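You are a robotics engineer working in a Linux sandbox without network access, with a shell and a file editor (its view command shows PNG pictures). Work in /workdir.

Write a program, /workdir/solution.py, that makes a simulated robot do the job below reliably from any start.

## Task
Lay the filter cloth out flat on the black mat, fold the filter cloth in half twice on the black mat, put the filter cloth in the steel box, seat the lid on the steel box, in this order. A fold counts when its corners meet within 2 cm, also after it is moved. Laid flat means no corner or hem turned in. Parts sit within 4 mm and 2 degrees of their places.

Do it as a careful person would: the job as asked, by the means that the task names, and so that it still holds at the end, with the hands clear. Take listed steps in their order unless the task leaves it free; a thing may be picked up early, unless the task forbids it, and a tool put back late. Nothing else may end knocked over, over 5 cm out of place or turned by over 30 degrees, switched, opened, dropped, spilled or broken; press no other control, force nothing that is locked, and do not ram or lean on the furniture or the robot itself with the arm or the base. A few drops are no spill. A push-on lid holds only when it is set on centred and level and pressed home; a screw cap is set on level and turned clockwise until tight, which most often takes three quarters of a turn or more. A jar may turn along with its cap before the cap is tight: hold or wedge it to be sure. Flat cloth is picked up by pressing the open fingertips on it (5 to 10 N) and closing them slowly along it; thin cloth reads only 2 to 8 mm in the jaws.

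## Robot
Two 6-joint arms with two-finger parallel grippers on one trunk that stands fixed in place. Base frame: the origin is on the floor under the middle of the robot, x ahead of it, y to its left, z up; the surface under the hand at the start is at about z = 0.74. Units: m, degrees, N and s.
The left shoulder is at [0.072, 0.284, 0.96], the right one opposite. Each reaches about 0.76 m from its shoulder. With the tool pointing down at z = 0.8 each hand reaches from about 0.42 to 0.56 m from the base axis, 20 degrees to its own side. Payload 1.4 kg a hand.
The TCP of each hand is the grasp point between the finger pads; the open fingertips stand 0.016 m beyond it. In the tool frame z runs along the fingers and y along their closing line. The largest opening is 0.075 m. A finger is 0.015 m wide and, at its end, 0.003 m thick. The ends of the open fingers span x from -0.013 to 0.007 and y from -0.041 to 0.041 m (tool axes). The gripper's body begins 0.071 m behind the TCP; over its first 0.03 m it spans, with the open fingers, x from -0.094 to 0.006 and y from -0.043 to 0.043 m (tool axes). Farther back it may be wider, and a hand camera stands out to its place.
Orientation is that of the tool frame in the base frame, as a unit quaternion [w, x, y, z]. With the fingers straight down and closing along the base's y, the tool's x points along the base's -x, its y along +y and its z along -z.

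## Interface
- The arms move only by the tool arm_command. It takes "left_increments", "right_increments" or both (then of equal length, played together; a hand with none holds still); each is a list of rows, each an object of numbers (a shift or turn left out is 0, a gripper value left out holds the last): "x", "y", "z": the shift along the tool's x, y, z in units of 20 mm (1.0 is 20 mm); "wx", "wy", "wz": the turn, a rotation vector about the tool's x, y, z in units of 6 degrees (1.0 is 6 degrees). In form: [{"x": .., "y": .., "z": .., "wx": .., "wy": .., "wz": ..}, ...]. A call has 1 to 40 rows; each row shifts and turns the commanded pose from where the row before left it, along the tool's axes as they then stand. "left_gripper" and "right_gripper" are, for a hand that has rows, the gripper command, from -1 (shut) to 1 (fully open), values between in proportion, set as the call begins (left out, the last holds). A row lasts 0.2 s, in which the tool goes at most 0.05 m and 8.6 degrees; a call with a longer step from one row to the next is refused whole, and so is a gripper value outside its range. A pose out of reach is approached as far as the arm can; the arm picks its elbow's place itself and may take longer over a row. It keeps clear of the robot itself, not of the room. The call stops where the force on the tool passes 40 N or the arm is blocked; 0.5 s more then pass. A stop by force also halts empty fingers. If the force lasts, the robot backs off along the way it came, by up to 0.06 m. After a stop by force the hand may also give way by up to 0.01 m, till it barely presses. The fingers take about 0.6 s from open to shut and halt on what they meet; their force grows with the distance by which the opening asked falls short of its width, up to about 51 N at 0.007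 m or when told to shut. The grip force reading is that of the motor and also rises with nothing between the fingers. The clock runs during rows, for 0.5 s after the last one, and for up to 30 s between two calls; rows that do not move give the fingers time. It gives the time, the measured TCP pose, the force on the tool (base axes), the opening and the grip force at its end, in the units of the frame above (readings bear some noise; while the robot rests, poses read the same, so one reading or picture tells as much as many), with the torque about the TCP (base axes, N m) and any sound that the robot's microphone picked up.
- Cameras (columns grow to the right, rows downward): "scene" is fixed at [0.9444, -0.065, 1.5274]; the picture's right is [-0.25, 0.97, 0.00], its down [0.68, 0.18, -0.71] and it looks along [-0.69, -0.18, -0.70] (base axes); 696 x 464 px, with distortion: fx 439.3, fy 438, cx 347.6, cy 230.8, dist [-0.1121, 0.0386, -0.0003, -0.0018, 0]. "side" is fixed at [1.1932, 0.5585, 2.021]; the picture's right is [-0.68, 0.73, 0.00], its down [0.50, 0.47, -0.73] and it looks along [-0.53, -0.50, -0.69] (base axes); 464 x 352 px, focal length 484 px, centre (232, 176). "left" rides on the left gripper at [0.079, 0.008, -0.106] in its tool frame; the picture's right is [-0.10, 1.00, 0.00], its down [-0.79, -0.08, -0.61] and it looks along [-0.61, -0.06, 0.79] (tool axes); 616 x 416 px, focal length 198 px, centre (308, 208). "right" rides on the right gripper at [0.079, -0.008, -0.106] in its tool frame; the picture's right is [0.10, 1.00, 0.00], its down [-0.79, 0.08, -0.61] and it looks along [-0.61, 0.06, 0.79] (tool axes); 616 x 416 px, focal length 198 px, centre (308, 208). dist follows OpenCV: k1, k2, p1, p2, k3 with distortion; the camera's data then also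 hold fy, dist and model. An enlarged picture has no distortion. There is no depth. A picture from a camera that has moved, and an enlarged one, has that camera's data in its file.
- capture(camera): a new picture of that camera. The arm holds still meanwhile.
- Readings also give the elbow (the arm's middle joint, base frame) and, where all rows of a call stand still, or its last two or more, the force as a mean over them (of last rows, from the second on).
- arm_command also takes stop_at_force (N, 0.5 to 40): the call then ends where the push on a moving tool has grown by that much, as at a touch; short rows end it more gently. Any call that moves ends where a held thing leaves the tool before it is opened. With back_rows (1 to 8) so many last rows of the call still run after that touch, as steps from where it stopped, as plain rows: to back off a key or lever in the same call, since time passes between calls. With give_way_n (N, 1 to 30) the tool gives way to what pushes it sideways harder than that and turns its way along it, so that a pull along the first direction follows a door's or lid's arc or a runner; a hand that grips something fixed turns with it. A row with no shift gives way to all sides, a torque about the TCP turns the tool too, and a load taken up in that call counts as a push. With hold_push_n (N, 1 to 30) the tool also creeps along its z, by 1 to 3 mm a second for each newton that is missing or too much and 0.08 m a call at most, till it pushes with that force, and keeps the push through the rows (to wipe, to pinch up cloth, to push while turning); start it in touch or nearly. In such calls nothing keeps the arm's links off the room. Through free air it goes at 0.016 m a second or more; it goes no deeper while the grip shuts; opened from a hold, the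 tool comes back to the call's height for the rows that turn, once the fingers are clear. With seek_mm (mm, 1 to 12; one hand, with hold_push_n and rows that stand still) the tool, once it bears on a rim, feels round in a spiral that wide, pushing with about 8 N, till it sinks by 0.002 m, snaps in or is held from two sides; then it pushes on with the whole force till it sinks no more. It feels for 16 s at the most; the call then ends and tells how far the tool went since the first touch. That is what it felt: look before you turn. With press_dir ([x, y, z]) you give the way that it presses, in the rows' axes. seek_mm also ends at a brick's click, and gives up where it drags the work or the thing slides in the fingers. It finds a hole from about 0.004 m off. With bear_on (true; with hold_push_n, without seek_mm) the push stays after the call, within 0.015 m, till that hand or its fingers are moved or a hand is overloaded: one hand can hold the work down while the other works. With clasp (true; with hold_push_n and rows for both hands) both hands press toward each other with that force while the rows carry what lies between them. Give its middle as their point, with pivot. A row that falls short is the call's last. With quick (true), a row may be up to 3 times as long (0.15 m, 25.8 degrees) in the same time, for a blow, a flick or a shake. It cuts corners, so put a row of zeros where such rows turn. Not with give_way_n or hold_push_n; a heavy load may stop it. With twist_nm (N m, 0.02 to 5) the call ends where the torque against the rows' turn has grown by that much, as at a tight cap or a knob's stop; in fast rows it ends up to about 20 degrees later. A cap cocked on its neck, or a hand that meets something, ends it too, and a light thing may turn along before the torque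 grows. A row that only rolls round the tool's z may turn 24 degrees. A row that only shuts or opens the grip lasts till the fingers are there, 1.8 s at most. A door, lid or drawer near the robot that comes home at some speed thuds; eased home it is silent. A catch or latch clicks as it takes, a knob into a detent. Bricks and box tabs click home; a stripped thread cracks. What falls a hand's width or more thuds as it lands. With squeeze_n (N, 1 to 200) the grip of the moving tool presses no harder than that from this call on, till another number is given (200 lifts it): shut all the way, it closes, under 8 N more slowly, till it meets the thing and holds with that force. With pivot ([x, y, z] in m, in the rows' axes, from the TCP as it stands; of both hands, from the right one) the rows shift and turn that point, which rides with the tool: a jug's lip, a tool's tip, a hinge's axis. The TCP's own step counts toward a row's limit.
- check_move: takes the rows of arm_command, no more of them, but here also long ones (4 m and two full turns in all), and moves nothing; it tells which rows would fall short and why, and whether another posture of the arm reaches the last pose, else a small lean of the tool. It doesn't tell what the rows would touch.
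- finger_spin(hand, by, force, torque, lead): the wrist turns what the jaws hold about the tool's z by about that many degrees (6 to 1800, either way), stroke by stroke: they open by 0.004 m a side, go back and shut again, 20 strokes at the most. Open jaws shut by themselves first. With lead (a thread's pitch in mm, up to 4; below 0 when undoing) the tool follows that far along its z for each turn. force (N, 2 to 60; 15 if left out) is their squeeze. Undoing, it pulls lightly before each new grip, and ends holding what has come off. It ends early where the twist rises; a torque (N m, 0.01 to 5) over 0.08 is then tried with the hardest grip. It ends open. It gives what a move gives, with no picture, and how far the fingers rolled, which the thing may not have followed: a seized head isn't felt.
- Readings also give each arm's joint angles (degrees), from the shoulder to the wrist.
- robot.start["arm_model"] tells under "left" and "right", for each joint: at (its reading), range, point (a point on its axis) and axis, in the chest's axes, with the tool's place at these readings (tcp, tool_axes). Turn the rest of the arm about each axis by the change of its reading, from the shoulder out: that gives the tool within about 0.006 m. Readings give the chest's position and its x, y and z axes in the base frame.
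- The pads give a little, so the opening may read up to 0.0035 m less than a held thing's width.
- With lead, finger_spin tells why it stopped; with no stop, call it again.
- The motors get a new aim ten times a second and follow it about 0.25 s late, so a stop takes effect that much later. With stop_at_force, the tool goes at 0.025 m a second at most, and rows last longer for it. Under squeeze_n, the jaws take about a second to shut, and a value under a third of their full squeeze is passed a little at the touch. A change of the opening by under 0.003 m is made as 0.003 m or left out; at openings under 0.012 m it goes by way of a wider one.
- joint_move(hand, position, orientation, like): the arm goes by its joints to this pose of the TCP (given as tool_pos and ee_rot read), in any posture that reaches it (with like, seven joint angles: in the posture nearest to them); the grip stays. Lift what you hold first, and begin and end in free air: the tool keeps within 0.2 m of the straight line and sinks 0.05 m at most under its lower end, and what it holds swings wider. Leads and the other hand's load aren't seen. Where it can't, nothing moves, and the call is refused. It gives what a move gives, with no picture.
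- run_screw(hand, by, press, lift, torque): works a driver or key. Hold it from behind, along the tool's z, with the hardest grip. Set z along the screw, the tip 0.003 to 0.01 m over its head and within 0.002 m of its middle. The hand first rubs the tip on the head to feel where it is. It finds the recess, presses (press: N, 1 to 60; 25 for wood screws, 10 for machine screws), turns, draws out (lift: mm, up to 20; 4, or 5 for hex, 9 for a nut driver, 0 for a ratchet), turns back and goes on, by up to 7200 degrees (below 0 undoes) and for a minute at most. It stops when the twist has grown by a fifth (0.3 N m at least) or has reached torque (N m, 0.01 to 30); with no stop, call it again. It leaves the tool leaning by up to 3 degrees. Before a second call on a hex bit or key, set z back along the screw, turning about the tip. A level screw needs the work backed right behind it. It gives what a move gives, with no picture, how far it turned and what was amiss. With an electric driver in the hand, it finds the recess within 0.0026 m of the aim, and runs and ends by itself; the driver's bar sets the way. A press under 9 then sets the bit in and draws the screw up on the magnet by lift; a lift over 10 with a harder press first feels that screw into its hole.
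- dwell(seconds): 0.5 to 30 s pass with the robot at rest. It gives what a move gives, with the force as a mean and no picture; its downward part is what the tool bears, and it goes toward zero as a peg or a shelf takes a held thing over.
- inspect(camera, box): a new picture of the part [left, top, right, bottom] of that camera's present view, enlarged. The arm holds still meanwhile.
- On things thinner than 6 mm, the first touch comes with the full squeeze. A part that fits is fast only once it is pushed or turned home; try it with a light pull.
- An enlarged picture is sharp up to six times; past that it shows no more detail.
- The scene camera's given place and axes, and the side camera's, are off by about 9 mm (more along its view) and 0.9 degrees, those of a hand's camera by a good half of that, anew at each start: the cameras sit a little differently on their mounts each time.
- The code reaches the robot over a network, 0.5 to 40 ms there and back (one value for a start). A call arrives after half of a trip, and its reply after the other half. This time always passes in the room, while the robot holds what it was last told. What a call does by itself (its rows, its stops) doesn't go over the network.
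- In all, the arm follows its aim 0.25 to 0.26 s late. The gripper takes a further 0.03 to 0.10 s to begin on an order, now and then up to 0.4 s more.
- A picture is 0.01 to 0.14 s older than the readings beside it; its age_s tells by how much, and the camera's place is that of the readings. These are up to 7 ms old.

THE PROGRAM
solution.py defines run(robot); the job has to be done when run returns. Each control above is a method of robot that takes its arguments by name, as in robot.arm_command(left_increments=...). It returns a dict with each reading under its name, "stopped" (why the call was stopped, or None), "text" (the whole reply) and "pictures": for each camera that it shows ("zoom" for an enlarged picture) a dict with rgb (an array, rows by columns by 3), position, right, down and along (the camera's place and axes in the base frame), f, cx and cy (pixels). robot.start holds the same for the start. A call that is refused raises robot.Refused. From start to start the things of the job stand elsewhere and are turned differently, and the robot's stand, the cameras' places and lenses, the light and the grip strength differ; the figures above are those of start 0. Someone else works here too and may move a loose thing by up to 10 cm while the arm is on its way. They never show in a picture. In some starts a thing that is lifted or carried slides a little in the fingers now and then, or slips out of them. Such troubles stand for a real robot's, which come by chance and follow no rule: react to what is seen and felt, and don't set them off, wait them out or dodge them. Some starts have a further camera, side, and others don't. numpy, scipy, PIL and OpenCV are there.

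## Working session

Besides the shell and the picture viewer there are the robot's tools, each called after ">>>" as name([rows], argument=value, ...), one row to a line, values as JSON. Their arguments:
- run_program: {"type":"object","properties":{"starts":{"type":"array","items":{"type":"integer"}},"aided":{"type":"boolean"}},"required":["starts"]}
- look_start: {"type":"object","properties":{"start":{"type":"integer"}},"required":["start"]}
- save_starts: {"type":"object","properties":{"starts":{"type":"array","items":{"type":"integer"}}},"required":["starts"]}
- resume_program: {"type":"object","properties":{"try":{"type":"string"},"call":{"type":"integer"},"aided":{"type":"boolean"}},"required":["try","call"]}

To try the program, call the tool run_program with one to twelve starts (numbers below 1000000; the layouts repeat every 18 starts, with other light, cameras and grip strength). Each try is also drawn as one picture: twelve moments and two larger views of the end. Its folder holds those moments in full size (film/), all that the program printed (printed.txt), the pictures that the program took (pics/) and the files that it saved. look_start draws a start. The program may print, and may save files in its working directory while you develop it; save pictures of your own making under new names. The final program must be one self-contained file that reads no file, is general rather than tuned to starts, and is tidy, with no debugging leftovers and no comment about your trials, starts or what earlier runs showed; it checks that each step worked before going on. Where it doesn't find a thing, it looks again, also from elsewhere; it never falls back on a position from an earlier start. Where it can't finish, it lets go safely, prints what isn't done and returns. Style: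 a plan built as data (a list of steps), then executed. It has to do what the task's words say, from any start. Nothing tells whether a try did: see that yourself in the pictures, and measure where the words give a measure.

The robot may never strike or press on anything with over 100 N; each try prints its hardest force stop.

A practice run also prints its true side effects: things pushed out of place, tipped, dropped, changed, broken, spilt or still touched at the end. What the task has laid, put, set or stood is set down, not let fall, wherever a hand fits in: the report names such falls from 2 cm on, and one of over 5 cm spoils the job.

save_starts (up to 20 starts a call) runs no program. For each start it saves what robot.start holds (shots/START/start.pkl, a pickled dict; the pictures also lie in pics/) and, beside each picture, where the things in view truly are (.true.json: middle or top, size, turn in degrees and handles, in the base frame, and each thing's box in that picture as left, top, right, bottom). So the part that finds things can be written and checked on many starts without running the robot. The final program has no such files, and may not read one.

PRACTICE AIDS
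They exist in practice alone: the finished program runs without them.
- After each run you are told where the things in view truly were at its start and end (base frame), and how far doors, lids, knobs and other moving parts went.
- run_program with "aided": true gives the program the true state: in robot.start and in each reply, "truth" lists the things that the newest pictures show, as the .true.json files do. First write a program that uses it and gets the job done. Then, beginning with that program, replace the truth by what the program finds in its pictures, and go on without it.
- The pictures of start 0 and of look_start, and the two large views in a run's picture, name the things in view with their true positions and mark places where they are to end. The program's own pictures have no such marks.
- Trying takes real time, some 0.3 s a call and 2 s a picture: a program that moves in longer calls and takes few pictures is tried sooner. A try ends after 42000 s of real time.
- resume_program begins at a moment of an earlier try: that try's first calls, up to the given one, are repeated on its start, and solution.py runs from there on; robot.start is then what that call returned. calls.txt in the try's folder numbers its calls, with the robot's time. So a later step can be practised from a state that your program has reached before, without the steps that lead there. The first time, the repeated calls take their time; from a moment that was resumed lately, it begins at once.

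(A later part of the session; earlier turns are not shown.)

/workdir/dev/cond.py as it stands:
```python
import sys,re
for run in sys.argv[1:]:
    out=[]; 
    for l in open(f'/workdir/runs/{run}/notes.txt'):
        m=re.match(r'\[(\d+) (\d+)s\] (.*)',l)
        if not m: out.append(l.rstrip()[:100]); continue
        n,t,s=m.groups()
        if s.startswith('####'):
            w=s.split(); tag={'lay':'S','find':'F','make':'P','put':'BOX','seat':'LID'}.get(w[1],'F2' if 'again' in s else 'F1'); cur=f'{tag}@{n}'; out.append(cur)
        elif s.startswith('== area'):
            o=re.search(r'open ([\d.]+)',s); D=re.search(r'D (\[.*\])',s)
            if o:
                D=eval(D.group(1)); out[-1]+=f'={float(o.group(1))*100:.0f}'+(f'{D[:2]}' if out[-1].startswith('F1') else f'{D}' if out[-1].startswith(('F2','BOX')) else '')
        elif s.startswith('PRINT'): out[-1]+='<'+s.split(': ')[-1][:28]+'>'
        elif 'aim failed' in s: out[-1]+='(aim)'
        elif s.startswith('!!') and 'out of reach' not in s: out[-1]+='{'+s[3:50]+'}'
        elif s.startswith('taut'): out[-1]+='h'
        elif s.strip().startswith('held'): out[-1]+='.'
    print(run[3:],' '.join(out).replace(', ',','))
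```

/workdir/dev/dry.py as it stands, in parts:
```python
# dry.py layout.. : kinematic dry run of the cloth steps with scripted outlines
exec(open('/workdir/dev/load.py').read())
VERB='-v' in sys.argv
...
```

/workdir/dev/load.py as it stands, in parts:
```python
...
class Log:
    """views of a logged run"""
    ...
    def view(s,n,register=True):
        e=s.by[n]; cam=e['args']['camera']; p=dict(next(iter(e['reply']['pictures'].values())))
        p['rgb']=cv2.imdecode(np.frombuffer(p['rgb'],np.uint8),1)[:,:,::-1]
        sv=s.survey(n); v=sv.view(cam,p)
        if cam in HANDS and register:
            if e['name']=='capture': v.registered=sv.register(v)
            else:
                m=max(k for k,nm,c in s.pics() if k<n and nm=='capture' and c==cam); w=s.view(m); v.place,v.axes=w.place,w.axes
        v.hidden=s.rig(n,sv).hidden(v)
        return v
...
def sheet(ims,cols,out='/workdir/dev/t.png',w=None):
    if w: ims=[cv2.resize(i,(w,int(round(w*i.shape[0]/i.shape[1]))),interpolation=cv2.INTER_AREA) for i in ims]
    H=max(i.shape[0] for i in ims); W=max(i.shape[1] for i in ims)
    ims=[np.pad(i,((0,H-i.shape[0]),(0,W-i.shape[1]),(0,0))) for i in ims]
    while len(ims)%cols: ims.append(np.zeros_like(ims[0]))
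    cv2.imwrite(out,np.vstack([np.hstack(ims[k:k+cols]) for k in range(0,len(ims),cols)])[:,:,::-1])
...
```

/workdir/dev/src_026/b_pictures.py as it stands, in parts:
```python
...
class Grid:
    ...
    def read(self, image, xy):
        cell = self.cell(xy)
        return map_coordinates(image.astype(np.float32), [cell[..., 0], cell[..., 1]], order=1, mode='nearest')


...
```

>>> run_program(starts=[1,2,5,7,15,16,4,12,13,14,10,9], aided=true)

```text
start 1: the program ran to its end; ended at 223 s after 171 calls; force stops 0; side effects: none; picture: runs/029_start1/film.png
truly, at the start (base frame, m): filter cloth middle [0.336, 0.196, 0.759], its own corners [[0.384, 0.274, 0.742], [0.355, 0.116, 0.743], [0.354, 0.059, 0.743], [0.232, 0.208, 0.741]], 28% lying open; black mat top [0.43, -0.07, 0.742], turned -90.0 degrees; cloth box top [0.33, -0.387, 0.744], turned -90.0 degrees; steel lid middle [0.659, -0.388, 0.757], turned -176.0 degrees; steel box middle [0.33, -0.387, 0.765], turned -90.0 degrees
truly, at the end (base frame, m): filter cloth middle [0.469, 0.001, 0.754], its own corners [[0.456, -0.083, 0.743], [0.572, -0.074, 0.743], [0.448, -0.067, 0.75], [0.335, 0.148, 0.741]], 45% lying open; black mat top [0.43, -0.07, 0.742], turned -90.0 degrees; cloth box top [0.33, -0.387, 0.744], turned -90.0 degrees; steel lid middle [0.659, -0.388, 0.757], turned -176.0 degrees; steel box middle [0.33, -0.387, 0.765], turned -90.0 degrees

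start 2: the program ran to its end; ended at 365 s after 322 calls; force stops 0; side effects: none; picture: runs/029_start2/film.png
truly, at the start (base frame, m): filter cloth middle [0.433, 0.255, 0.755], its own corners [[0.466, 0.332, 0.743], [0.505, 0.214, 0.741], [0.466, 0.142, 0.741], [0.308, 0.277, 0.741]], 27% lying open; black mat top [0.53, -0.07, 0.742], turned -90.0 degrees; cloth box top [0.43, -0.387, 0.744], turned -90.0 degrees; steel lid middle [0.683, -0.403, 0.757], turned -106.0 degrees; steel box middle [0.43, -0.387, 0.765], turned -90.0 degrees
truly, at the end (base frame, m): filter cloth middle [0.475, 0.055, 0.747], its own corners [[0.648, 0.139, 0.746], [0.612, 0.099, 0.746], [0.308, 0.08, 0.746], [0.378, 0.124, 0.743]], 53% lying open; black mat top [0.53, -0.07, 0.742], turned -90.0 degrees; cloth box top [0.43, -0.387, 0.744], turned -90.0 degrees; steel lid middle [0.683, -0.403, 0.757], turned -106.0 degrees; steel box middle [0.43, -0.387, 0.765], turned -90.0 degrees

start 5: the program ran to its end; ended at 418 s after 368 calls; force stops 0; side effects: none; picture: runs/029_start5/film.png
truly, at the start (base frame, m): filter cloth middle [0.428, 0.245, 0.755], its own corners [[0.451, 0.319, 0.742], [0.494, 0.209, 0.741], [0.464, 0.128, 0.743], [0.287, 0.281, 0.741]], 29% lying open; black mat top [0.48, -0.02, 0.742], turned -90.0 degrees; cloth box top [0.38, -0.337, 0.744], turned -90.0 degrees; steel lid middle [0.647, -0.348, 0.757], turned 171.0 degrees; steel box middle [0.38, -0.337, 0.765], turned -90.0 degrees
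truly, at the end (base frame, m): filter cloth middle [0.428, -0.054, 0.747], its own corners [[0.589, -0.138, 0.743], [0.305, -0.108, 0.743], [0.268, -0.104, 0.751], [0.582, -0.086, 0.743]], 50% lying open; black mat top [0.48, -0.02, 0.742], turned -90.0 degrees; cloth box top [0.38, -0.337, 0.744], turned -90.0 degrees; steel lid middle [0.647, -0.348, 0.757], turned 171.0 degrees; steel box middle [0.38, -0.337, 0.765], turned -90.0 degrees

start 7: the program ran to its end; ended at 389 s after 333 calls; force stops 0; side effects: none; picture: runs/029_start7/film.png
truly, at the start (base frame, m): filter cloth middle [0.343, 0.367, 0.756], its own corners [[0.364, 0.458, 0.742], [0.421, 0.341, 0.741], [0.404, 0.249, 0.741], [0.205, 0.378, 0.741]], 30% lying open; black mat top [0.43, 0.03, 0.742], turned -90.0 degrees; cloth box top [0.33, -0.287, 0.744], turned -90.0 degrees; steel lid middle [0.623, -0.29, 0.757], turned -103.0 degrees; steel box middle [0.33, -0.287, 0.765], turned -90.0 degrees
truly, at the end (base frame, m): filter cloth middle [0.422, -0.006, 0.748], its own corners [[0.311, -0.062, 0.743], [0.317, -0.069, 0.745], [0.589, -0.043, 0.751], [0.58, -0.038, 0.743]], 48% lying open; black mat top [0.43, 0.03, 0.742], turned -90.0 degrees; cloth box top [0.33, -0.287, 0.744], turned -90.0 degrees; steel lid middle [0.623, -0.29, 0.757], turned -103.0 degrees; steel box middle [0.33, -0.287, 0.765], turned -90.0 degrees

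start 15: the program ran to its end; ended at 402 s after 328 calls; force stops 0; side effects: none; picture: runs/029_start15/film.png
truly, at the start (base frame, m): filter cloth middle [0.392, 0.264, 0.757], its own corners [[0.423, 0.333, 0.742], [0.46, 0.213, 0.741], [0.408, 0.143, 0.741], [0.335, 0.298, 0.741]], 22% lying open; black mat top [0.48, -0.07, 0.742], turned -90.0 degrees; cloth box top [0.38, -0.387, 0.744], turned -90.0 degrees; steel lid middle [0.644, -0.39, 0.757], turned 85.0 degrees; steel box middle [0.38, -0.387, 0.765], turned -90.0 degrees
truly, at the end (base frame, m): filter cloth middle [0.465, 0.025, 0.748], its own corners [[0.614, 0.121, 0.746], [0.62, 0.073, 0.753], [0.299, 0.062, 0.743], [0.348, 0.108, 0.743]], 50% lying open; black mat top [0.48, -0.07, 0.742], turned -90.0 degrees; cloth box top [0.38, -0.387, 0.744], turned -90.0 degrees; steel lid middle [0.644, -0.39, 0.757], turned 85.0 degrees; steel box middle [0.38, -0.387, 0.765], turned -90.0 degrees

start 16: the program ran to its end; ended at 235 s after 184 calls; force stops 0; side effects: none; picture: runs/029_start16/film.png
truly, at the start (base frame, m): filter cloth middle [0.434, 0.249, 0.758], its own corners [[0.468, 0.357, 0.743], [0.511, 0.201, 0.761], [0.49, 0.14, 0.741], [0.357, 0.204, 0.741]], 29% lying open; black mat top [0.53, -0.07, 0.742], turned -90.0 degrees; cloth box top [0.43, -0.387, 0.744], turned -90.0 degrees; steel lid middle [0.686, -0.363, 0.758], turned -103.0 degrees; steel box middle [0.43, -0.387, 0.765], turned -90.0 degrees
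truly, at the end (base frame, m): filter cloth middle [0.43, -0.003, 0.747], its own corners [[0.578, -0.039, 0.743], [0.374, -0.207, 0.743], [0.516, 0.009, 0.746], [0.425, 0.206, 0.741]], 60% lying open; black mat top [0.53, -0.07, 0.742], turned -90.0 degrees; cloth box top [0.43, -0.387, 0.744], turned -90.0 degrees; steel lid middle [0.686, -0.363, 0.758], turned -103.0 degrees; steel box middle [0.43, -0.387, 0.765], turned -90.0 degrees

start 4: the program ran to its end; ended at 203 s after 168 calls; force stops 0; side effects: none; picture: runs/029_start4/film.png
truly, at the start (base frame, m): filter cloth middle [0.426, 0.224, 0.759], its own corners [[0.469, 0.3, 0.742], [0.477, 0.153, 0.749], [0.457, 0.109, 0.743], [0.357, 0.251, 0.741]], 27% lying open; black mat top [0.53, -0.07, 0.742], turned -90.0 degrees; cloth box top [0.43, -0.387, 0.744], turned -90.0 degrees; steel lid middle [0.706, -0.343, 0.758], turned 3.0 degrees; steel box middle [0.43, -0.387, 0.765], turned -90.0 degrees
truly, at the end (base frame, m): filter cloth middle [0.442, -0.073, 0.744], its own corners [[0.575, -0.245, 0.743], [0.266, -0.201, 0.718], [0.315, 0.114, 0.743], [0.623, 0.03, 0.751]], 92% lying open; black mat top [0.53, -0.07, 0.742], turned -90.0 degrees; cloth box top [0.43, -0.387, 0.744], turned -90.0 degrees; steel lid middle [0.706, -0.343, 0.758], turned 3.0 degrees; steel box middle [0.43, -0.387, 0.765], turned -90.0 degrees

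start 12: the program ran to its end; ended at 415 s after 354 calls; force stops 0; side effects: none; picture: runs/029_start12/film.png
truly, at the start (base frame, m): filter cloth middle [0.421, 0.213, 0.758], its own corners [[0.411, 0.322, 0.744], [0.511, 0.198, 0.753], [0.506, 0.154, 0.751], [0.361, 0.16, 0.743]], 28% lying open; black mat top [0.48, -0.02, 0.742], turned -90.0 degrees; cloth box top [0.38, -0.337, 0.744], turned -90.0 degrees; steel lid middle [0.667, -0.355, 0.757], turned -13.0 degrees; steel box middle [0.38, -0.337, 0.765], turned -90.0 degrees
truly, at the end (base frame, m): filter cloth middle [0.381, 0.093, 0.75], its own corners [[0.313, 0.005, 0.743], [0.338, -0.004, 0.743], [0.365, -0.02, 0.744], [0.352, 0.028, 0.748]], 26% lying open; black mat top [0.48, -0.02, 0.742], turned -90.0 degrees; cloth box top [0.38, -0.337, 0.744], turned -90.0 degrees; steel lid middle [0.667, -0.355, 0.757], turned -13.0 degrees; steel box middle [0.38, -0.337, 0.765], turned -90.0 degrees

start 13: the program ran to its end; ended at 251 s after 255 calls; force stops 0; side effects: none; picture: runs/029_start13/film.png
truly, at the start (base frame, m): filter cloth middle [0.429, 0.252, 0.758], its own corners [[0.464, 0.34, 0.743], [0.502, 0.197, 0.741], [0.467, 0.133, 0.743], [0.354, 0.272, 0.741]], 25% lying open; black mat top [0.48, -0.02, 0.742], turned -90.0 degrees; cloth box top [0.38, -0.337, 0.744], turned -90.0 degrees; steel lid middle [0.643, -0.302, 0.758], turned -8.0 degrees; steel box middle [0.38, -0.337, 0.765], turned -90.0 degrees
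truly, at the end (base frame, m): filter cloth middle [0.395, -0.006, 0.749], its own corners [[0.343, 0.082, 0.755], [0.343, 0.087, 0.743], [0.337, 0.067, 0.743], [0.356, 0.084, 0.743]], 26% lying open; black mat top [0.48, -0.02, 0.742], turned -90.0 degrees; cloth box top [0.38, -0.337, 0.744], turned -90.0 degrees; steel lid middle [0.643, -0.302, 0.758], turned -8.0 degrees; steel box middle [0.38, -0.337, 0.765], turned -90.0 degrees

start 14: the program ran to its end; ended at 320 s after 287 calls; force stops 0; side effects: none; picture: runs/029_start14/film.png
truly, at the start (base frame, m): filter cloth middle [0.302, 0.295, 0.757], its own corners [[0.348, 0.389, 0.743], [0.377, 0.239, 0.759], [0.358, 0.192, 0.741], [0.203, 0.298, 0.741]], 29% lying open; black mat top [0.43, -0.07, 0.742], turned -90.0 degrees; cloth box top [0.33, -0.387, 0.744], turned -90.0 degrees; steel lid middle [0.608, -0.395, 0.757], turned 176.0 degrees; steel box middle [0.33, -0.387, 0.765], turned -90.0 degrees
truly, at the end (base frame, m): filter cloth middle [0.432, 0.009, 0.758], its own corners [[0.48, 0.102, 0.743], [0.496, 0.091, 0.753], [0.372, 0.006, 0.744], [0.406, -0.002, 0.743]], 27% lying open; black mat top [0.43, -0.07, 0.742], turned -90.0 degrees; cloth box top [0.33, -0.387, 0.744], turned -90.0 degrees; steel lid middle [0.608, -0.395, 0.757], turned 176.0 degrees; steel box middle [0.33, -0.387, 0.765], turned -90.0 degrees

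start 10: the program ran to its end; ended at 294 s after 277 calls; force stops 0; side effects: none; picture: runs/029_start10/film.png
truly, at the start (base frame, m): filter cloth middle [0.313, 0.327, 0.757], its own corners [[0.341, 0.419, 0.743], [0.386, 0.278, 0.741], [0.375, 0.209, 0.743], [0.198, 0.303, 0.741]], 27% lying open; black mat top [0.43, 0.03, 0.742], turned -90.0 degrees; cloth box top [0.33, -0.287, 0.744], turned -90.0 degrees; steel lid middle [0.639, -0.254, 0.758], turned 104.0 degrees; steel box middle [0.33, -0.287, 0.765], turned -90.0 degrees
truly, at the end (base frame, m): filter cloth middle [0.397, 0.046, 0.757], its own corners [[0.324, 0.022, 0.746], [0.365, 0.029, 0.748], [0.352, 0.01, 0.743], [0.349, -0.007, 0.744]], 23% lying open; black mat top [0.43, 0.03, 0.742], turned -90.0 degrees; cloth box top [0.33, -0.287, 0.744], turned -90.0 degrees; steel lid middle [0.639, -0.254, 0.758], turned 104.0 degrees; steel box middle [0.33, -0.287, 0.765], turned -90.0 degrees

start 9: the program ran to its end; ended at 351 s after 328 calls; force stops 0; side effects: none; picture: runs/029_start9/film.png
truly, at the start (base frame, m): filter cloth middle [0.445, 0.262, 0.756], its own corners [[0.444, 0.374, 0.742], [0.499, 0.254, 0.782], [0.543, 0.158, 0.743], [0.38, 0.189, 0.743]], 33% lying open; black mat top [0.53, 0.03, 0.742], turned -90.0 degrees; cloth box top [0.43, -0.287, 0.744], turned -90.0 degrees; steel lid middle [0.73, -0.211, 0.758], turned -68.0 degrees; steel box middle [0.43, -0.287, 0.765], turned -90.0 degrees
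truly, at the end (base frame, m): filter cloth middle [0.45, 0.065, 0.759], its own corners [[0.416, 0.06, 0.743], [0.457, 0.082, 0.747], [0.399, 0.012, 0.743], [0.471, 0.052, 0.744]], 22% lying open; black mat top [0.53, 0.03, 0.742], turned -90.0 degrees; cloth box top [0.43, -0.287, 0.744], turned -90.0 degrees; steel lid middle [0.73, -0.211, 0.758], turned -68.0 degrees; steel box middle [0.43, -0.287, 0.765], turned -90.0 degrees
```

```bash
cd /workdir && python3 dev/cond.py $(ls runs|grep ^029); for r in 2 5 7 15; do echo "== $r"; awk '/#### fold the cloth in half 1/{p=1} p' runs/029_start$r/notes.txt | grep -E "== area|swept|high|PRINT|Error|no option|aim f" | tail -n +3 | cut -c1-200; done
```

```text
_start1 F@12=28 S@26.=30 S@47.=44 S@68..h=76 S@95..h=81 S@122..h=84 S@150.=45
_start10 F@12=27 S@26.=36 S@47..h=63 S@77..h=99 F1@106=49[5,22] F2@157..=26[5,15,16,21,21,22] BOX@190.=21[15,16,22,28,28,30] BOX@216.=23[17,24,31,38,40,42] BOX@242<no quad>=23[17,24,31,38,40,42] BOX@249<no quad>=23[17,24,31,38,40,42] BOX@256<no quad>=23[17,24,31,38,40,42] BOX@263<no quad>=23[17,24,31,38,40,42] BOX@270<no quad>=23[17,24,31,38,40,42]
_start12 F@12=28 S@26.=45 S@47..h=79 S@77..h=96 S@109..h=100 F1@140=51[10,18] F2@191..=26[7,15,16,16,17,21] BOX@222.=21[10,38,38,39,68,70] BOX@249.=25[13,19,19,30,36,46] BOX@276.=25[15,22,24,24,34,46] BOX@302.=27[22,29,37,49,55,71] BOX@328.=26[27,31,35,46,50,58]
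_start13 F@12=25 S@26.=39 S@47..h=96 S@76..h=99 F1@104=52[18,31] F2@156..=26[5,17,18,26,38,40] BOX@187.=26[13,13,18,20,21,25] BOX@213<no quad>=26[13,13,18,20,21,25] BOX@220<no quad>=26[13,13,18,20,21,25] BOX@227<no quad>=26[13,13,18,20,21,25] BOX@234<no quad>=26[13,13,18,20,21,25] BOX@241<no quad>=26[13,13,18,20,21,25] BOX@248<no quad>=26[13,13,18,20,21,25]
_start14 F@12=29 S@26.=33 S@50...h=64 S@92..h=100 F1@125=51[21,28] F2@168..=26[8,17,24,26,27,29] BOX@199.=22[18,21,25,27,29,44] BOX@225.=27[22,35,128,130,145,151] BOX@252<no quad>=27[22,35,128,130,145,151] BOX@259<no quad>=27[22,35,128,130,145,151] BOX@266<no quad>=27[22,35,128,130,145,151] BOX@273<no quad>=27[22,35,128,130,145,151] BOX@280<no quad>=27[22,35,128,130,145,151]
_start15 F@12=22 S@26.=20 S@47.=37 S@68.=37 S@94..h=64 S@125..h=69 S@153..h=99 F1@181=51[7,12] F1@232. F1@254. F1@271. F1@291. F1@308. F1@326(aim)
_start16 F@12=29 S@26.=41 S@47..h=56 S@77..h=90 S@105..h=88 S@133.=41 S@154..h=60
_start2 F@12=27 S@26.=40 S@47..h=52 S@77..h=97 F1@105=51[6,10] F1@152. F1@169. F1@186. F1@203. F1@220. F1@237. F1@255. F1@272. F1@289. F1@306.
_start4 F@12=27 S@26.=33 S@47..h=57 S@75..h=88 S@109..h=97 F1@137<the line cannot be taken>=92[279,313]
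_start5 F@12=29 S@26.=39 S@50..h=79 S@79..h=89 S@111..h=93 S@141..h=99 F1@171=50[27,32] F1@222. F1@241. F1@260. F1@277. F1@297. F1@314. F1@333. F1@350.
_start7 F@12=30 S@26.=35 S@47..h=45 S@77..h=91 S@106..h=98 F1@135=51[12,21] F1@178. F1@195. F1@212. F1@229. F1@246. F1@263(aim) F1@265. F1@282. F1@299. F1@316.
_start9 F@12=33 S@26.=30 S@47..h=51 S@76..h=97 F1@108=50[5,10] F2@147..=50[7,10,314,320,323,329]..=27[7,11,13,13,14,16] BOX@202.=26[13,13,15,16,17,26] BOX@229.=25[15,17,27,27,31,38] BOX@255.=28[6,13,43,46,55,59] BOX@281.=22[33,47,51,56,82,91] BOX@307<no quad>=22[33,47,51,56,82,91] BOX@314<no quad>=22[33,47,51,56,82,91] BOX@321<no quad>=22[33,47,51,56,82,91]
== 2
[152 185s] == area 0.0490 open 0.510 top 0.759 [[103, 148, 10], [99, 148, 6], [-225, 135, 1], [-217, 141, 1]] D [6, 10, 316, 320, 324, 328]
[160 198s]   swept w28 lag 4 z4.5
[165 201s]    high far l sw22 op48 st2.3 ld8 sl0.85 | w24 z38 pinch 38 tool [[1, 4, -10], [-10, 3, -21]]
[177 216s]   swept w24 lag -5 z0.7
[182 219s]    high near l sw-22 op38 st1.5 ld15 sl0 | w24 z38 pinch 37 tool [[-7, 1, -1], [3, 1, -12]]
[194 234s]   swept w24 lag 6 z0.8
[199 236s]    high m1 l sw0 op48 st3.2 ld8 sl0.85 | w24 z37 pinch 36 tool [[36, 31, 22], [95, 32, 34]]
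[211 251s]   swept w24 lag -7 z6.4
[216 254s]    high m3 l sw0 op48 st3.2 ld15 sl0.85 | w24 z37 pinch 49 tool [[-109, 31, 26], [-121, 38, 8]]
[228 268s]   swept w24 lag 6 z-0.3
[233 270s]    high m2 l sw0 op48 st2.3 ld0 sl0.85 | w24 z43 pinch 36 tool [[92, 47, 36], [-151, 11, 42]]
[246 285s]   swept w184 lag 23 z-0.0
[251 288s]    high m4 l sw0 op38 st3.2 ld15 sl0 | w24 z32 pinch 9 tool [[-59, -20, 34], [-82, 22, 37]]
[263 303s]   swept w24 lag 11 z6.0
[268 305s]    high far l sw45 op48 st1.5 ld0 sl0.85 | w24 z40 pinch 31 tool [[-4, 14, 24], [34, 13, 11]]
[280 321s]   swept w24 lag 25 z-0.6
[285 323s]    high near l sw-22 op38 st3.2 ld0 sl0 | w24 z37 pinch 7 tool [[-25, 11, 13], [45, 11, 35]]
[297 339s]   swept w20 lag 11 z3.8
[302 341s]    high far l sw0 op48 st2.3 ld8 sl0.85 | w20 z30 pinch 31 tool [[15, -4, 14], [16, 20, 13]]
[314 358s]   swept w20 lag -3 z3.9
[319 360s]    high near l sw-0 op38 st3.2 ld15 sl0.85 | w20 z38 pinch 35 tool [[-44, 5, 19], [38, 40, 24]]
== 5
[222 264s] == area 0.0503 open 0.500 top 0.764 [[128, -43, 22], [-175, -35, 17], [-203, -45, 6], [102, -41, 16]] D [27, 32, 277, 303, 305, 331]
[232 279s]   swept w27 lag 7 z1.8
[237 281s]    high far r sw-0 op48 st2.3 ld0 sl0.85 | w27 z34 pinch 35 tool [[-3, -1, -24], [-14, -1, -20]]
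[251 299s]   swept w25 lag 4 z-2.0
[256 302s]    high near r sw0 op38 st1.5 ld0 sl0.85 | w25 z35 pinch 28 tool [[-2, -1, -15], [-29, 0, -22]]
[268 317s]   swept w23 lag 24 z-3.1
[273 319s]    high m1 r sw0 op38 st3.2 ld8 sl0 | w23 z35 pinch 8 tool [[63, -32, 4], [91, 4, 31]]
[288 337s]   swept w110 lag -2 z-1.9
[293 340s]    high m3 r sw0 op48 st3.2 ld8 sl0.85 | w29 z35 pinch 44 tool [[-110, -47, 26], [-121, -20, 28]]
[305 354s]   swept w25 lag -0 z-2.0
[310 356s]    high m2 r sw0 op48 st1.5 ld8 sl0.85 | w25 z37 pinch 42 tool [[83, -58, 22], [143, -10, 30]]
[324 374s]   swept w27 lag 1 z-2.0
[329 376s]    high m4 r sw0 op38 st2.3 ld8 sl0.85 | w27 z38 pinch 31 tool [[-67, -28, -6], [-72, 11, 34]]
[341 391s]   swept w23 lag 3 z0.6
[346 393s]    high far r sw-0 op38 st2.3 ld8 sl0.85 | w23 z38 pinch 29 tool [[0, 2, 2], [-20, 4, 41]]
[360 411s]   swept w30 lag 3 z-1.3
[365 413s]    high near r sw45 op48 st1.5 ld8 sl0.85 | w30 z35 pinch 39 tool [[17, -35, 27], [53, 3, -16]]
== 7
[178 221s] == area 0.0490 open 0.510 top 0.759 [[-148, -51, 4], [-129, -48, 12], [182, -49, 17], [173, -52, 10]] D [12, 21, 302, 311, 321, 330]
[186 234s]   swept w23 lag 2 z4.5
[191 236s]    high far r sw-0 op38 st3.2 ld15 sl0.85 | w23 z49 pinch 30 tool [[6, -2, -7], [-6, -2, -8]]
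[203 253s]   swept w25 lag 2 z-1.6
[208 256s]    high near r sw0 op38 st2.3 ld0 sl0.85 | w25 z37 pinch 30 tool [[1, -1, -14], [-13, -1, -17]]
[220 270s]   swept w25 lag 11 z7.1
[225 273s]    high m1 r sw0 op48 st3.2 ld0 sl0 | w25 z42 pinch 31 tool [[49, -41, -6], [80, -32, -6]]
[237 288s]   swept w23 lag 10 z1.1
[242 291s]    high m3 r sw0 op38 st2.3 ld0 sl0.85 | w23 z44 pinch 22 tool [[-104, -16, 45], [-106, -34, 34]]
[254 305s]   swept w32 lag -5 z-0.1
[259 307s]    high m2 r sw0 op38 st1.5 ld15 sl0 | w29 z32 pinch 37 tool [[101, -51, 29], [140, -26, 27]]
[265 314s] aim failed
[273 325s]   swept w23 lag 5 z3.4
[278 327s]    high far r sw-45 op48 st2.3 ld15 sl0.85 | w23 z49 pinch 37 tool [[5, -14, 31], [25, -19, 27]]
[290 343s]   swept w32 lag 12 z-2.0
[295 345s]    high near r sw22 op48 st1.5 ld0 sl0.85 | w32 z35 pinch 30 tool [[-11, -10, 7], [17, -3, -24]]
[307 360s]   swept w32 lag 12 z2.8
[312 363s]    high far r sw-22 op38 st3.2 ld8 sl0.85 | w32 z44 pinch 20 tool [[-21, -6, -1], [14, -20, 32]]
[325 381s]   swept w88 lag -3 z-1.6
[330 384s]    high near r sw0 op48 st1.5 ld8 sl0 | w29 z39 pinch 45 tool [[2, 0, -5], [13, -37, 17]]
== 15
[232 298s] == area 0.0486 open 0.510 top 0.763 [[149, 143, 13], [145, 145, 8], [-182, 130, 1], [-175, 140, 1]] D [7, 12, 320, 324, 327, 331]
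[245 317s]   swept w18 lag -0 z3.4
[250 320s]    high far l sw45 op38 st1.5 ld8 sl0.85 | w18 z31 pinch 32 tool [[9, 1, -25], [18, 24, 6]]
[262 335s]   swept w20 lag 7 z-2.0
[267 337s]    high near l sw-45 op38 st1.5 ld8 sl0 | w20 z34 pinch 25 tool [[-7, 2, -2], [11, 9, 33]]
[282 356s]   swept w22 lag -1 z1.6
[287 358s]    high m1 l sw0 op48 st1.5 ld15 sl0.85 | w22 z40 pinch 43 tool [[61, 33, -16], [103, 16, -15]]
[299 374s]   swept w24 lag -3 z-2.4
[304 377s]    high m3 l sw0 op48 st2.3 ld15 sl0 | w24 z37 pinch 45 tool [[-113, 55, 23], [-127, 20, 32]]
[317 392s]   swept w97 lag 7 z-3.3
[322 395s]    high m2 l sw0 op48 st2.3 ld8 sl0.85 | w79 z33 pinch 35 tool [[87, 53, 25], [139, 10, 33]]
[328 402s] aim failed
```

```bash
cd /workdir && for r in 9 10 12 13 14; do echo "== $r"; awk '/#### fold the cloth in half again/{p=1} p' runs/029_start$r/notes.txt | grep -E "== area|swept|held|PRINT|Error|no option|aim f|hang|snap" | grep -v "no quad" | uniq -f2 | cut -c1-200; done
```

```text
== 9
[157 189s]   swept w22 lag 2 z4.2 w24 lag 1 z5.6
[161 191s]    held F2 l sw0 op38 st2.0 ld4 sl0.85 | w22 z36 pinch 30 tool [[-41, -78, 62], [-48, -81, 88]]
[162 191s]    held F2 r sw0 op38 st2.0 ld10 sl0.85 | w24 z9 pinch 31 tool [[-2, -2, -10], [11, -25, -2]]
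[172 199s] == area 0.0514 open 0.500 top 0.758 [[104, -57, 1], [113, -58, 6], [-210, -47, 2], [-216, -44, 2]] D [7, 10, 314, 320, 323, 329]
[182 212s]   swept w24 lag 7 z5.2 w24 lag 5 z4.9
[186 213s]    held F2 l sw0 op38 st2.8 ld4 sl0.85 | w24 z20 pinch 25 tool [[-42, -77, 60], [-41, -81, 60]]
[187 213s]    held F2 r sw0 op38 st2.8 ld10 sl0.85 | w24 z14 pinch 27 tool [[8, -3, -4], [11, -2, -7]]
[193 220s]   snap end pic190 [[-196, -37, 19], [-199, -34, 18], [-210, -47, 3], [-216, -44, 3]] D [4, 7, 23, 23, 25, 27] tips [-194, 84, 15] [-200, -28, 15] w [19, 24]
[202 232s] == area 0.0262 open 0.270 top 0.765 [[-207, -47, 14], [-219, -42, 13], [-210, -47, 3], [-216, -44, 1]] D [7, 11, 13, 13, 14, 16]
[211 246s]   swept w108 lag 11 z-0.3
[214 247s]    held side l sw0 op56 st3.0 ld12 sl0.85 | w108 z13 pinch 39 tool [[57, -114, 26], [66, -112, 37], [61, -116, 36], [71, -115, 25]]
[218 250s]   snap hang pic216 [[-183, -88, 33], [-200, -90, 30], [-191, -69, 20], [-186, -64, 19]] D [7, 17, 24, 25, 28, 32] tips [-145, -70, 163] [-287, -528, 300] w [108, 184]
[229 260s] == area 0.0259 open 0.260 top 0.780 [[-205, -27, 8], [-222, -26, 11], [-213, -34, 1], [-202, -40, 2]] D [13, 13, 15, 16, 17, 26]
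[237 273s]   swept w32 lag -0 z1.1
[240 274s]    held centre l sw0 op46 st3.0 ld12 sl0.85 | w32 z11 pinch 40 tool [[-16, -155, 37], [-29, -161, 44], [-4, -166, 38], [-17, -164, 46]]
[244 278s]   snap hang pic242 [[-217, -60, 45], [-225, -56, 39], [-191, -42, 39], [-187, -58, 37]] D [11, 17, 31, 32, 37, 38] tips [-248, -47, 222] [-289, -528, 300] w [32, 184]
[255 289s] == area 0.0230 open 0.250 top 0.775 [[-181, -11, 8], [-192, 1, 13], [-165, 9, 1], [-156, -3, 1]] D [15, 17, 27, 27, 31, 38]
[263 301s]   swept w54 lag 19 z-1.0
[266 302s]    held stack l sw-45 op56 st4.5 ld12 sl0.85 | w54 z14 pinch 31 tool [[-18, -86, 41], [8, -96, 32], [8, -99, 40], [-27, -98, 44]]
[270 306s]   snap hang pic268 [[-64, -41, 113], [-53, -3, 103], [-153, 9, 6], [-150, -3, 6]] D [12, 41, 137, 140, 142, 148] tips [-41, -33, 212] [-289, -528, 300] w [54, 184]
[281 317s] == area 0.0256 open 0.280 top 0.782 [[-155, 51, 3], [-160, 54, 4], [-156, 8, 5], [-151, -4, 4]] D [6, 13, 43, 46, 55, 59]
[289 330s]   swept w46 lag 4 z4.2
[292 331s]    held loose l sw45 op56 st4.5 ld12 sl0.85 | w51 z16 pinch 46 tool [[48, -9, -10], [59, -4, -9], [80, 26, 17], [83, 29, 16]]
[296 335s]   snap hang pic294 [[26, 51, 119], [50, 71, 116], [23, 74, 187], [80, 73, 144]] D [31, 41, 63, 71, 72, 76] tips [69, 98, 217] [-289, -527, 300] w [49, 184]
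[307 346s] == area 0.0187 open 0.220 top 0.799 [[-114, 30, 1], [-73, 52, 5], [-131, -18, 1], [-59, 22, 2]] D [33, 47, 51, 56, 82, 91]
[328 351s] == area 0.0188 open 0.220 top 0.799 [[-114, 30, 1], [-73, 52, 5], [-131, -18, 1], [-59, 22, 2]] D [33, 47, 51, 56, 82, 91]
== 10
[169 208s]   swept w23 lag 5 z2.2 w25 lag 1 z3.1
[173 209s]    held F2 l sw0 op38 st2.8 ld4 sl0.85 | w23 z13 pinch 27 tool [[-59, -87, 52], [-60, -89, 53]]
[174 209s]    held F2 r sw0 op38 st2.0 ld10 sl0.85 | w25 z7 pinch 31 tool [[5, -4, -8], [7, -4, -9]]
[181 217s]   snap end pic178 [[-153, -67, 9], [-152, -45, 8], [-134, -50, 24], [-135, -48, 23]] D [2, 22, 23, 25, 30, 30] tips [-130, 76, 19] [-135, -41, 16] w [23, 26]
[190 224s] == area 0.0251 open 0.260 top 0.767 [[-153, -67, 8], [-152, -45, 8], [-140, -62, 13], [-142, -61, 18]] D [5, 15, 16, 21, 21, 22]
[198 238s]   swept w39 lag 4 z1.0
[201 239s]    held centre l sw0 op56 st4.5 ld4 sl0.85 | w38 z16 pinch 46 tool [[-19, -142, 54], [-15, -148, 48], [3, -146, 57], [-14, -162, 59]]
[205 243s]   snap hang pic203 [[-132, -63, 46], [-126, -64, 47], [-134, -89, 69], [-143, -74, 60]] D [6, 20, 21, 24, 34, 35] tips [-181, -72, 225] [-203, -522, 302] w [38, 175]
[216 254s] == area 0.0189 open 0.210 top 0.788 [[-105, -14, 2], [-92, -6, 1], [-95, -33, 8], [-117, -13, 12]] D [15, 16, 22, 28, 28, 30]
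[224 267s]   swept w26 lag 28 z-1.7
[227 268s]    held stack l sw-45 op46 st4.5 ld4 sl0.85 | w25 z17 pinch 12 tool [[-40, -103, 50], [-14, -115, 42], [-27, -112, 52], [-38, -131, 52]]
[231 273s]   snap hang pic229 [[-7, -93, 105], [-8, -70, 84], [-80, -23, 1], [-81, -42, 1]] D [19, 31, 114, 120, 137, 145] tips [21, -55, 214] [-204, -521, 302] w [25, 175]
[242 284s] == area 0.0201 open 0.230 top 0.797 [[-106, -8, 4], [-65, -1, 6], [-78, -20, 1], [-81, -37, 2]] D [17, 24, 31, 38, 40, 42]
== 12
[201 243s]   swept w22 lag -1 z1.7 w22 lag 4 z4.7
[205 244s]    held F2 l sw0 op38 st2.0 ld10 sl0.85 | w22 z13 pinch 33 tool [[-76, -73, 41], [-72, -87, 49]]
[206 244s]    held F2 r sw0 op38 st2.0 ld10 sl0.85 | w22 z17 pinch 28 tool [[7, -3, -6], [-10, -3, -4]]
[213 252s]   snap end pic210 [[-184, -17, 24], [-171, -42, 10], [-189, -36, 1], [-172, -24, 19]] D [15, 20, 21, 28, 30, 31] tips [-167, 80, 12] [-176, -15, 14] w [22, 21]
[222 260s] == area 0.0236 open 0.260 top 0.765 [[-193, -34, 6], [-174, -43, 5], [-189, -36, 1], [-181, -33, 15]] D [7, 15, 16, 16, 17, 21]
[231 274s]   swept w62 lag -1 z3.4
[234 275s]    held stack l sw-45 op56 st4.5 ld12 sl0.85 | w62 z16 pinch 51 tool [[26, -92, 35], [38, -91, 46], [22, -100, 47], [38, -96, 46]]
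[238 279s]   snap hang pic236 [[-54, -61, 104], [-43, -53, 99], [-64, -58, 79], [-39, -64, 118]] D [14, 21, 22, 27, 29, 47] tips [-23, -59, 218] [-239, -477, 304] w [61, 181]
[249 291s] == area 0.0185 open 0.210 top 0.786 [[-159, -8, 7], [-140, 26, 4], [-133, 19, 1], [-196, -12, 1]] D [10, 38, 38, 39, 68, 70]
[258 305s]   swept w106 lag 7 z-1.3
[261 306s]    held side l sw0 op56 st3.0 ld12 sl0.85 | w82 z14 pinch 43 tool [[9, -41, 19], [3, -47, 23], [33, -70, 22], [73, -64, 27]]
[265 309s]   snap hang pic263 [[-168, -61, 60], [-154, -63, 58], [-152, -80, 29], [-169, -82, 75]] D [14, 26, 30, 34, 40, 49] tips [-114, -65, 165] [-239, -476, 299] w [45, 181]
[276 325s] == area 0.0230 open 0.250 top 0.784 [[-207, -6, 1], [-194, -5, 3], [-185, -34, 1], [-203, 6, 15]] D [13, 19, 19, 30, 36, 46]
[284 338s]   swept w34 lag -4 z0.3
[287 339s]    held centre l sw0 op46 st4.5 ld12 sl0.85 | w34 z16 pinch 44 tool [[26, -139, 49], [11, -142, 61], [23, -149, 66], [-11, -162, 70]]
[291 342s]   snap hang pic289 [[-196, -25, 45], [-183, -43, 47], [-171, -67, 42], [-193, -48, 67]] D [22, 23, 27, 32, 38, 49] tips [-204, -52, 225] [-240, -476, 299] w [34, 181]
[302 358s] == area 0.0222 open 0.250 top 0.772 [[-192, 23, 1], [-171, 12, 3], [-159, -6, 13], [-161, 16, 13]] D [15, 22, 24, 24, 34, 46]
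[310 371s]   swept w53 lag 8 z1.6
[313 372s]    held side l sw0 op56 st4.5 ld4 sl0.85 | w48 z16 pinch 42 tool [[77, -65, 25], [87, -72, 38], [102, -54, 34], [82, -96, 37]]
[317 376s]   snap hang pic315 [[-160, -30, 64], [-127, -11, 29], [-110, 5, 1], [-130, -33, 71]] D [31, 36, 48, 52, 82, 88] tips [-75, -7, 164] [-240, -475, 299] w [45, 181]
[328 387s] == area 0.0244 open 0.270 top 0.780 [[-182, 24, 1], [-135, 9, 3], [-113, 6, 1], [-157, 38, 7]] D [22, 29, 37, 49, 55, 71]
[336 400s]   swept w30 lag 8 z0.2
[339 401s]    held f2 l sw0 op56 st4.5 ld12 sl0.85 | w30 z13 pinch 42 tool [[-47, -93, 39], [-94, -76, 39], [-81, -94, 44], [-48, -126, 56]]
[343 405s]   snap hang pic341 [[-175, 22, 4], [-173, 7, 19], [-183, -17, 33], [-194, 30, 43]] D [21, 30, 39, 44, 49, 49] tips [-199, 66, 160] [-241, -476, 300] w [30, 181]
[354 415s] == area 0.0239 open 0.260 top 0.776 [[-167, 25, 1], [-142, 16, 1], [-115, 0, 2], [-128, 48, 6]] D [27, 31, 35, 46, 50, 58]
== 13
[166 196s]   swept w21 lag 9 z7.1 w24 lag -3 z3.4
[170 197s]    held F2 l sw0 op38 st2.8 ld4 sl0.85 | w21 z14 pinch 23 tool [[11, 3, -4], [10, 3, -11]]
[171 197s]    held F2 r sw0 op38 st2.0 ld10 sl0.85 | w24 z10 pinch 35 tool [[-73, 77, 53], [-77, 81, 48]]
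[178 205s]   snap end pic175 [[-181, 102, 15], [-182, 108, 19], [-193, 78, 8], [-181, 101, 1]] D [7, 14, 19, 27, 28, 34] tips [-185, 93, 12] [-172, -29, 18] w [18, 21]
[187 212s] == area 0.0247 open 0.260 top 0.760 [[-183, 114, 14], [-182, 116, 9], [-193, 78, 6], [-181, 101, 1]] D [5, 17, 18, 26, 38, 40]
[195 224s]   swept w42 lag -2 z0.7
[198 226s]    held centre r sw0 op46 st3.0 ld12 sl0.85 | w42 z12 pinch 42 tool [[12, 157, 40], [-12, 164, 46], [-21, 175, 39], [-22, 176, 42]]
[202 229s]   snap hang pic200 [[-166, 136, 47], [-155, 130, 36], [-157, 115, 45], [-146, 135, 43]] D [12, 17, 18, 20, 23, 23] tips [-250, 519, 303] [-212, 117, 223] w [177, 42]
[213 240s] == area 0.0248 open 0.260 top 0.772 [[-137, 102, 13], [-137, 107, 1], [-143, 87, 1], [-124, 104, 1]] D [13, 13, 18, 20, 21, 25]
[220 242s] == area 0.0249 open 0.260 top 0.772 [[-137, 102, 13], [-137, 107, 1], [-143, 87, 1], [-124, 104, 1]] D [13, 13, 18, 20, 21, 25]
[227 243s] == area 0.0248 open 0.260 top 0.772 [[-137, 102, 13], [-137, 107, 1], [-143, 87, 1], [-124, 104, 1]] D [13, 13, 18, 20, 21, 25]
[234 245s] == area 0.0249 open 0.260 top 0.772 [[-137, 102, 13], [-137, 107, 1], [-143, 87, 1], [-124, 104, 1]] D [13, 13, 18, 20, 21, 25]
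[241 247s] == area 0.0248 open 0.260 top 0.772 [[-137, 102, 13], [-137, 107, 1], [-143, 87, 1], [-124, 104, 1]] D [13, 13, 18, 20, 21, 25]
[248 249s] == area 0.0249 open 0.260 top 0.772 [[-137, 102, 13], [-137, 107, 1], [-143, 87, 1], [-124, 104, 1]] D [13, 13, 18, 20, 21, 25]
== 14
[178 227s]   swept w24 lag -1 z3.2 w21 lag 4 z4.8
[182 228s]    held F2 l sw0 op38 st2.0 ld10 sl0.85 | w24 z11 pinch 33 tool [[-3, 2, -15], [18, 2, -8]]
[183 228s]    held F2 r sw0 op38 st2.8 ld4 sl0.85 | w21 z13 pinch 28 tool [[-57, 83, 41], [-44, 92, 57]]
[190 236s]   snap end pic187 [[-132, 140, 1], [-107, 126, 11], [-120, 130, 28], [-101, 130, 16]] D [9, 22, 22, 30, 31, 36] tips [-114, 117, 15] [-118, 15, 14] w [24, 21]
[199 243s] == area 0.0254 open 0.260 top 0.770 [[-132, 140, 1], [-112, 129, 7], [-132, 148, 16], [-109, 135, 11]] D [8, 17, 24, 26, 27, 29]
[207 256s]   swept w32 lag 2 z1.0
[210 258s]    held centre r sw0 op46 st3.0 ld4 sl0.85 | w32 z13 pinch 38 tool [[-11, 154, 35], [-5, 153, 39], [-3, 179, 31], [2, 176, 51]]
[214 261s]   snap hang pic212 [[-87, 165, 34], [-105, 155, 52], [-111, 143, 36], [-102, 177, 65]] D [21, 26, 27, 33, 36, 46] tips [-170, 561, 302] [-147, 160, 225] w [175, 32]
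[225 277s] == area 0.0202 open 0.220 top 0.781 [[-70, 134, 1], [-67, 114, 7], [-93, 119, 11], [-50, 119, 4]] D [18, 21, 25, 27, 29, 44]
[234 292s]   swept w88 lag -2 z2.8
[237 293s]    held stack r sw45 op56 st4.5 ld12 sl0.85 | w88 z15 pinch 52 tool [[-21, 78, 37], [6, 91, 37], [-35, 85, 40], [-18, 92, 46]]
[241 297s]   snap hang pic239 [[49, 171, 1], [61, 161, 12], [38, 143, 115], [75, 137, 128]] D [19, 40, 107, 118, 119, 134] tips [-169, 561, 301] [39, 169, 221] w [175, 88]
[252 309s] == area 0.0225 open 0.270 top 0.797 [[50, 172, 1], [66, 161, 11], [-58, 76, 2], [-24, 68, 1]] D [22, 35, 128, 130, 145, 151]
[280 317s] == area 0.0226 open 0.270 top 0.797 [[50, 172, 1], [66, 161, 11], [-58, 76, 2], [-24, 68, 1]] D [22, 35, 128, 130, 145, 151]
[287 319s] == area 0.0224 open 0.270 top 0.797 [[50, 172, 1], [66, 161, 11], [-58, 76, 2], [-24, 68, 1]] D [22, 35, 128, 130, 145, 151]
```

```bash
cd /workdir && cat > dev/an53.py <<'E'
# montage of scoop records: an53.py tags filter runs..
exec(open('/workdir/dev/load.py').read())
tags=sys.argv[1].split(','); flt=sys.argv[2]; ims=[]
for run in sys.argv[3:]:
    L=Log(run)
    for i,r in enumerate(L.D['extra']['more'] or []):
        if not eval(flt,globals(),dict(r,i=i)): continue
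        for t in tags:
            if t not in r or 'pic' not in r[t]: ims.append(np.zeros((217,320,3),np.uint8)); continue
            p=next(iter(L.by[r[t]['pic']]['reply']['pictures'].values())); im=cv2.imdecode(np.frombuffer(p['rgb'],np.uint8),1)[:,:,::-1].copy()
            im=cv2.resize(im,(320,217),interpolation=cv2.INTER_AREA); im=np.uint8(255*(im/255.)**.7)
            if t==tags[0]: cv2.putText(im,f"{run[9:]} {r['kind']} sw{np.degrees(r['swing']):.0f} o{r['opening']*1e3:.0f} st{r['step']*1e3:.1f} ld{r['lead']*1e3:.0f} sl{int(bool(r['slide']))} t{np.degrees(r['tilt']):.0f}",(2,12),0,.42,(0,255,255),1)
            ims.append(im)
sheet(ims,6)
E
python3 dev/an53.py down,shut,high "kind[0]=='m'" 029_start2 029_start5 029_start7 029_start15
```

```text
(no output)
```

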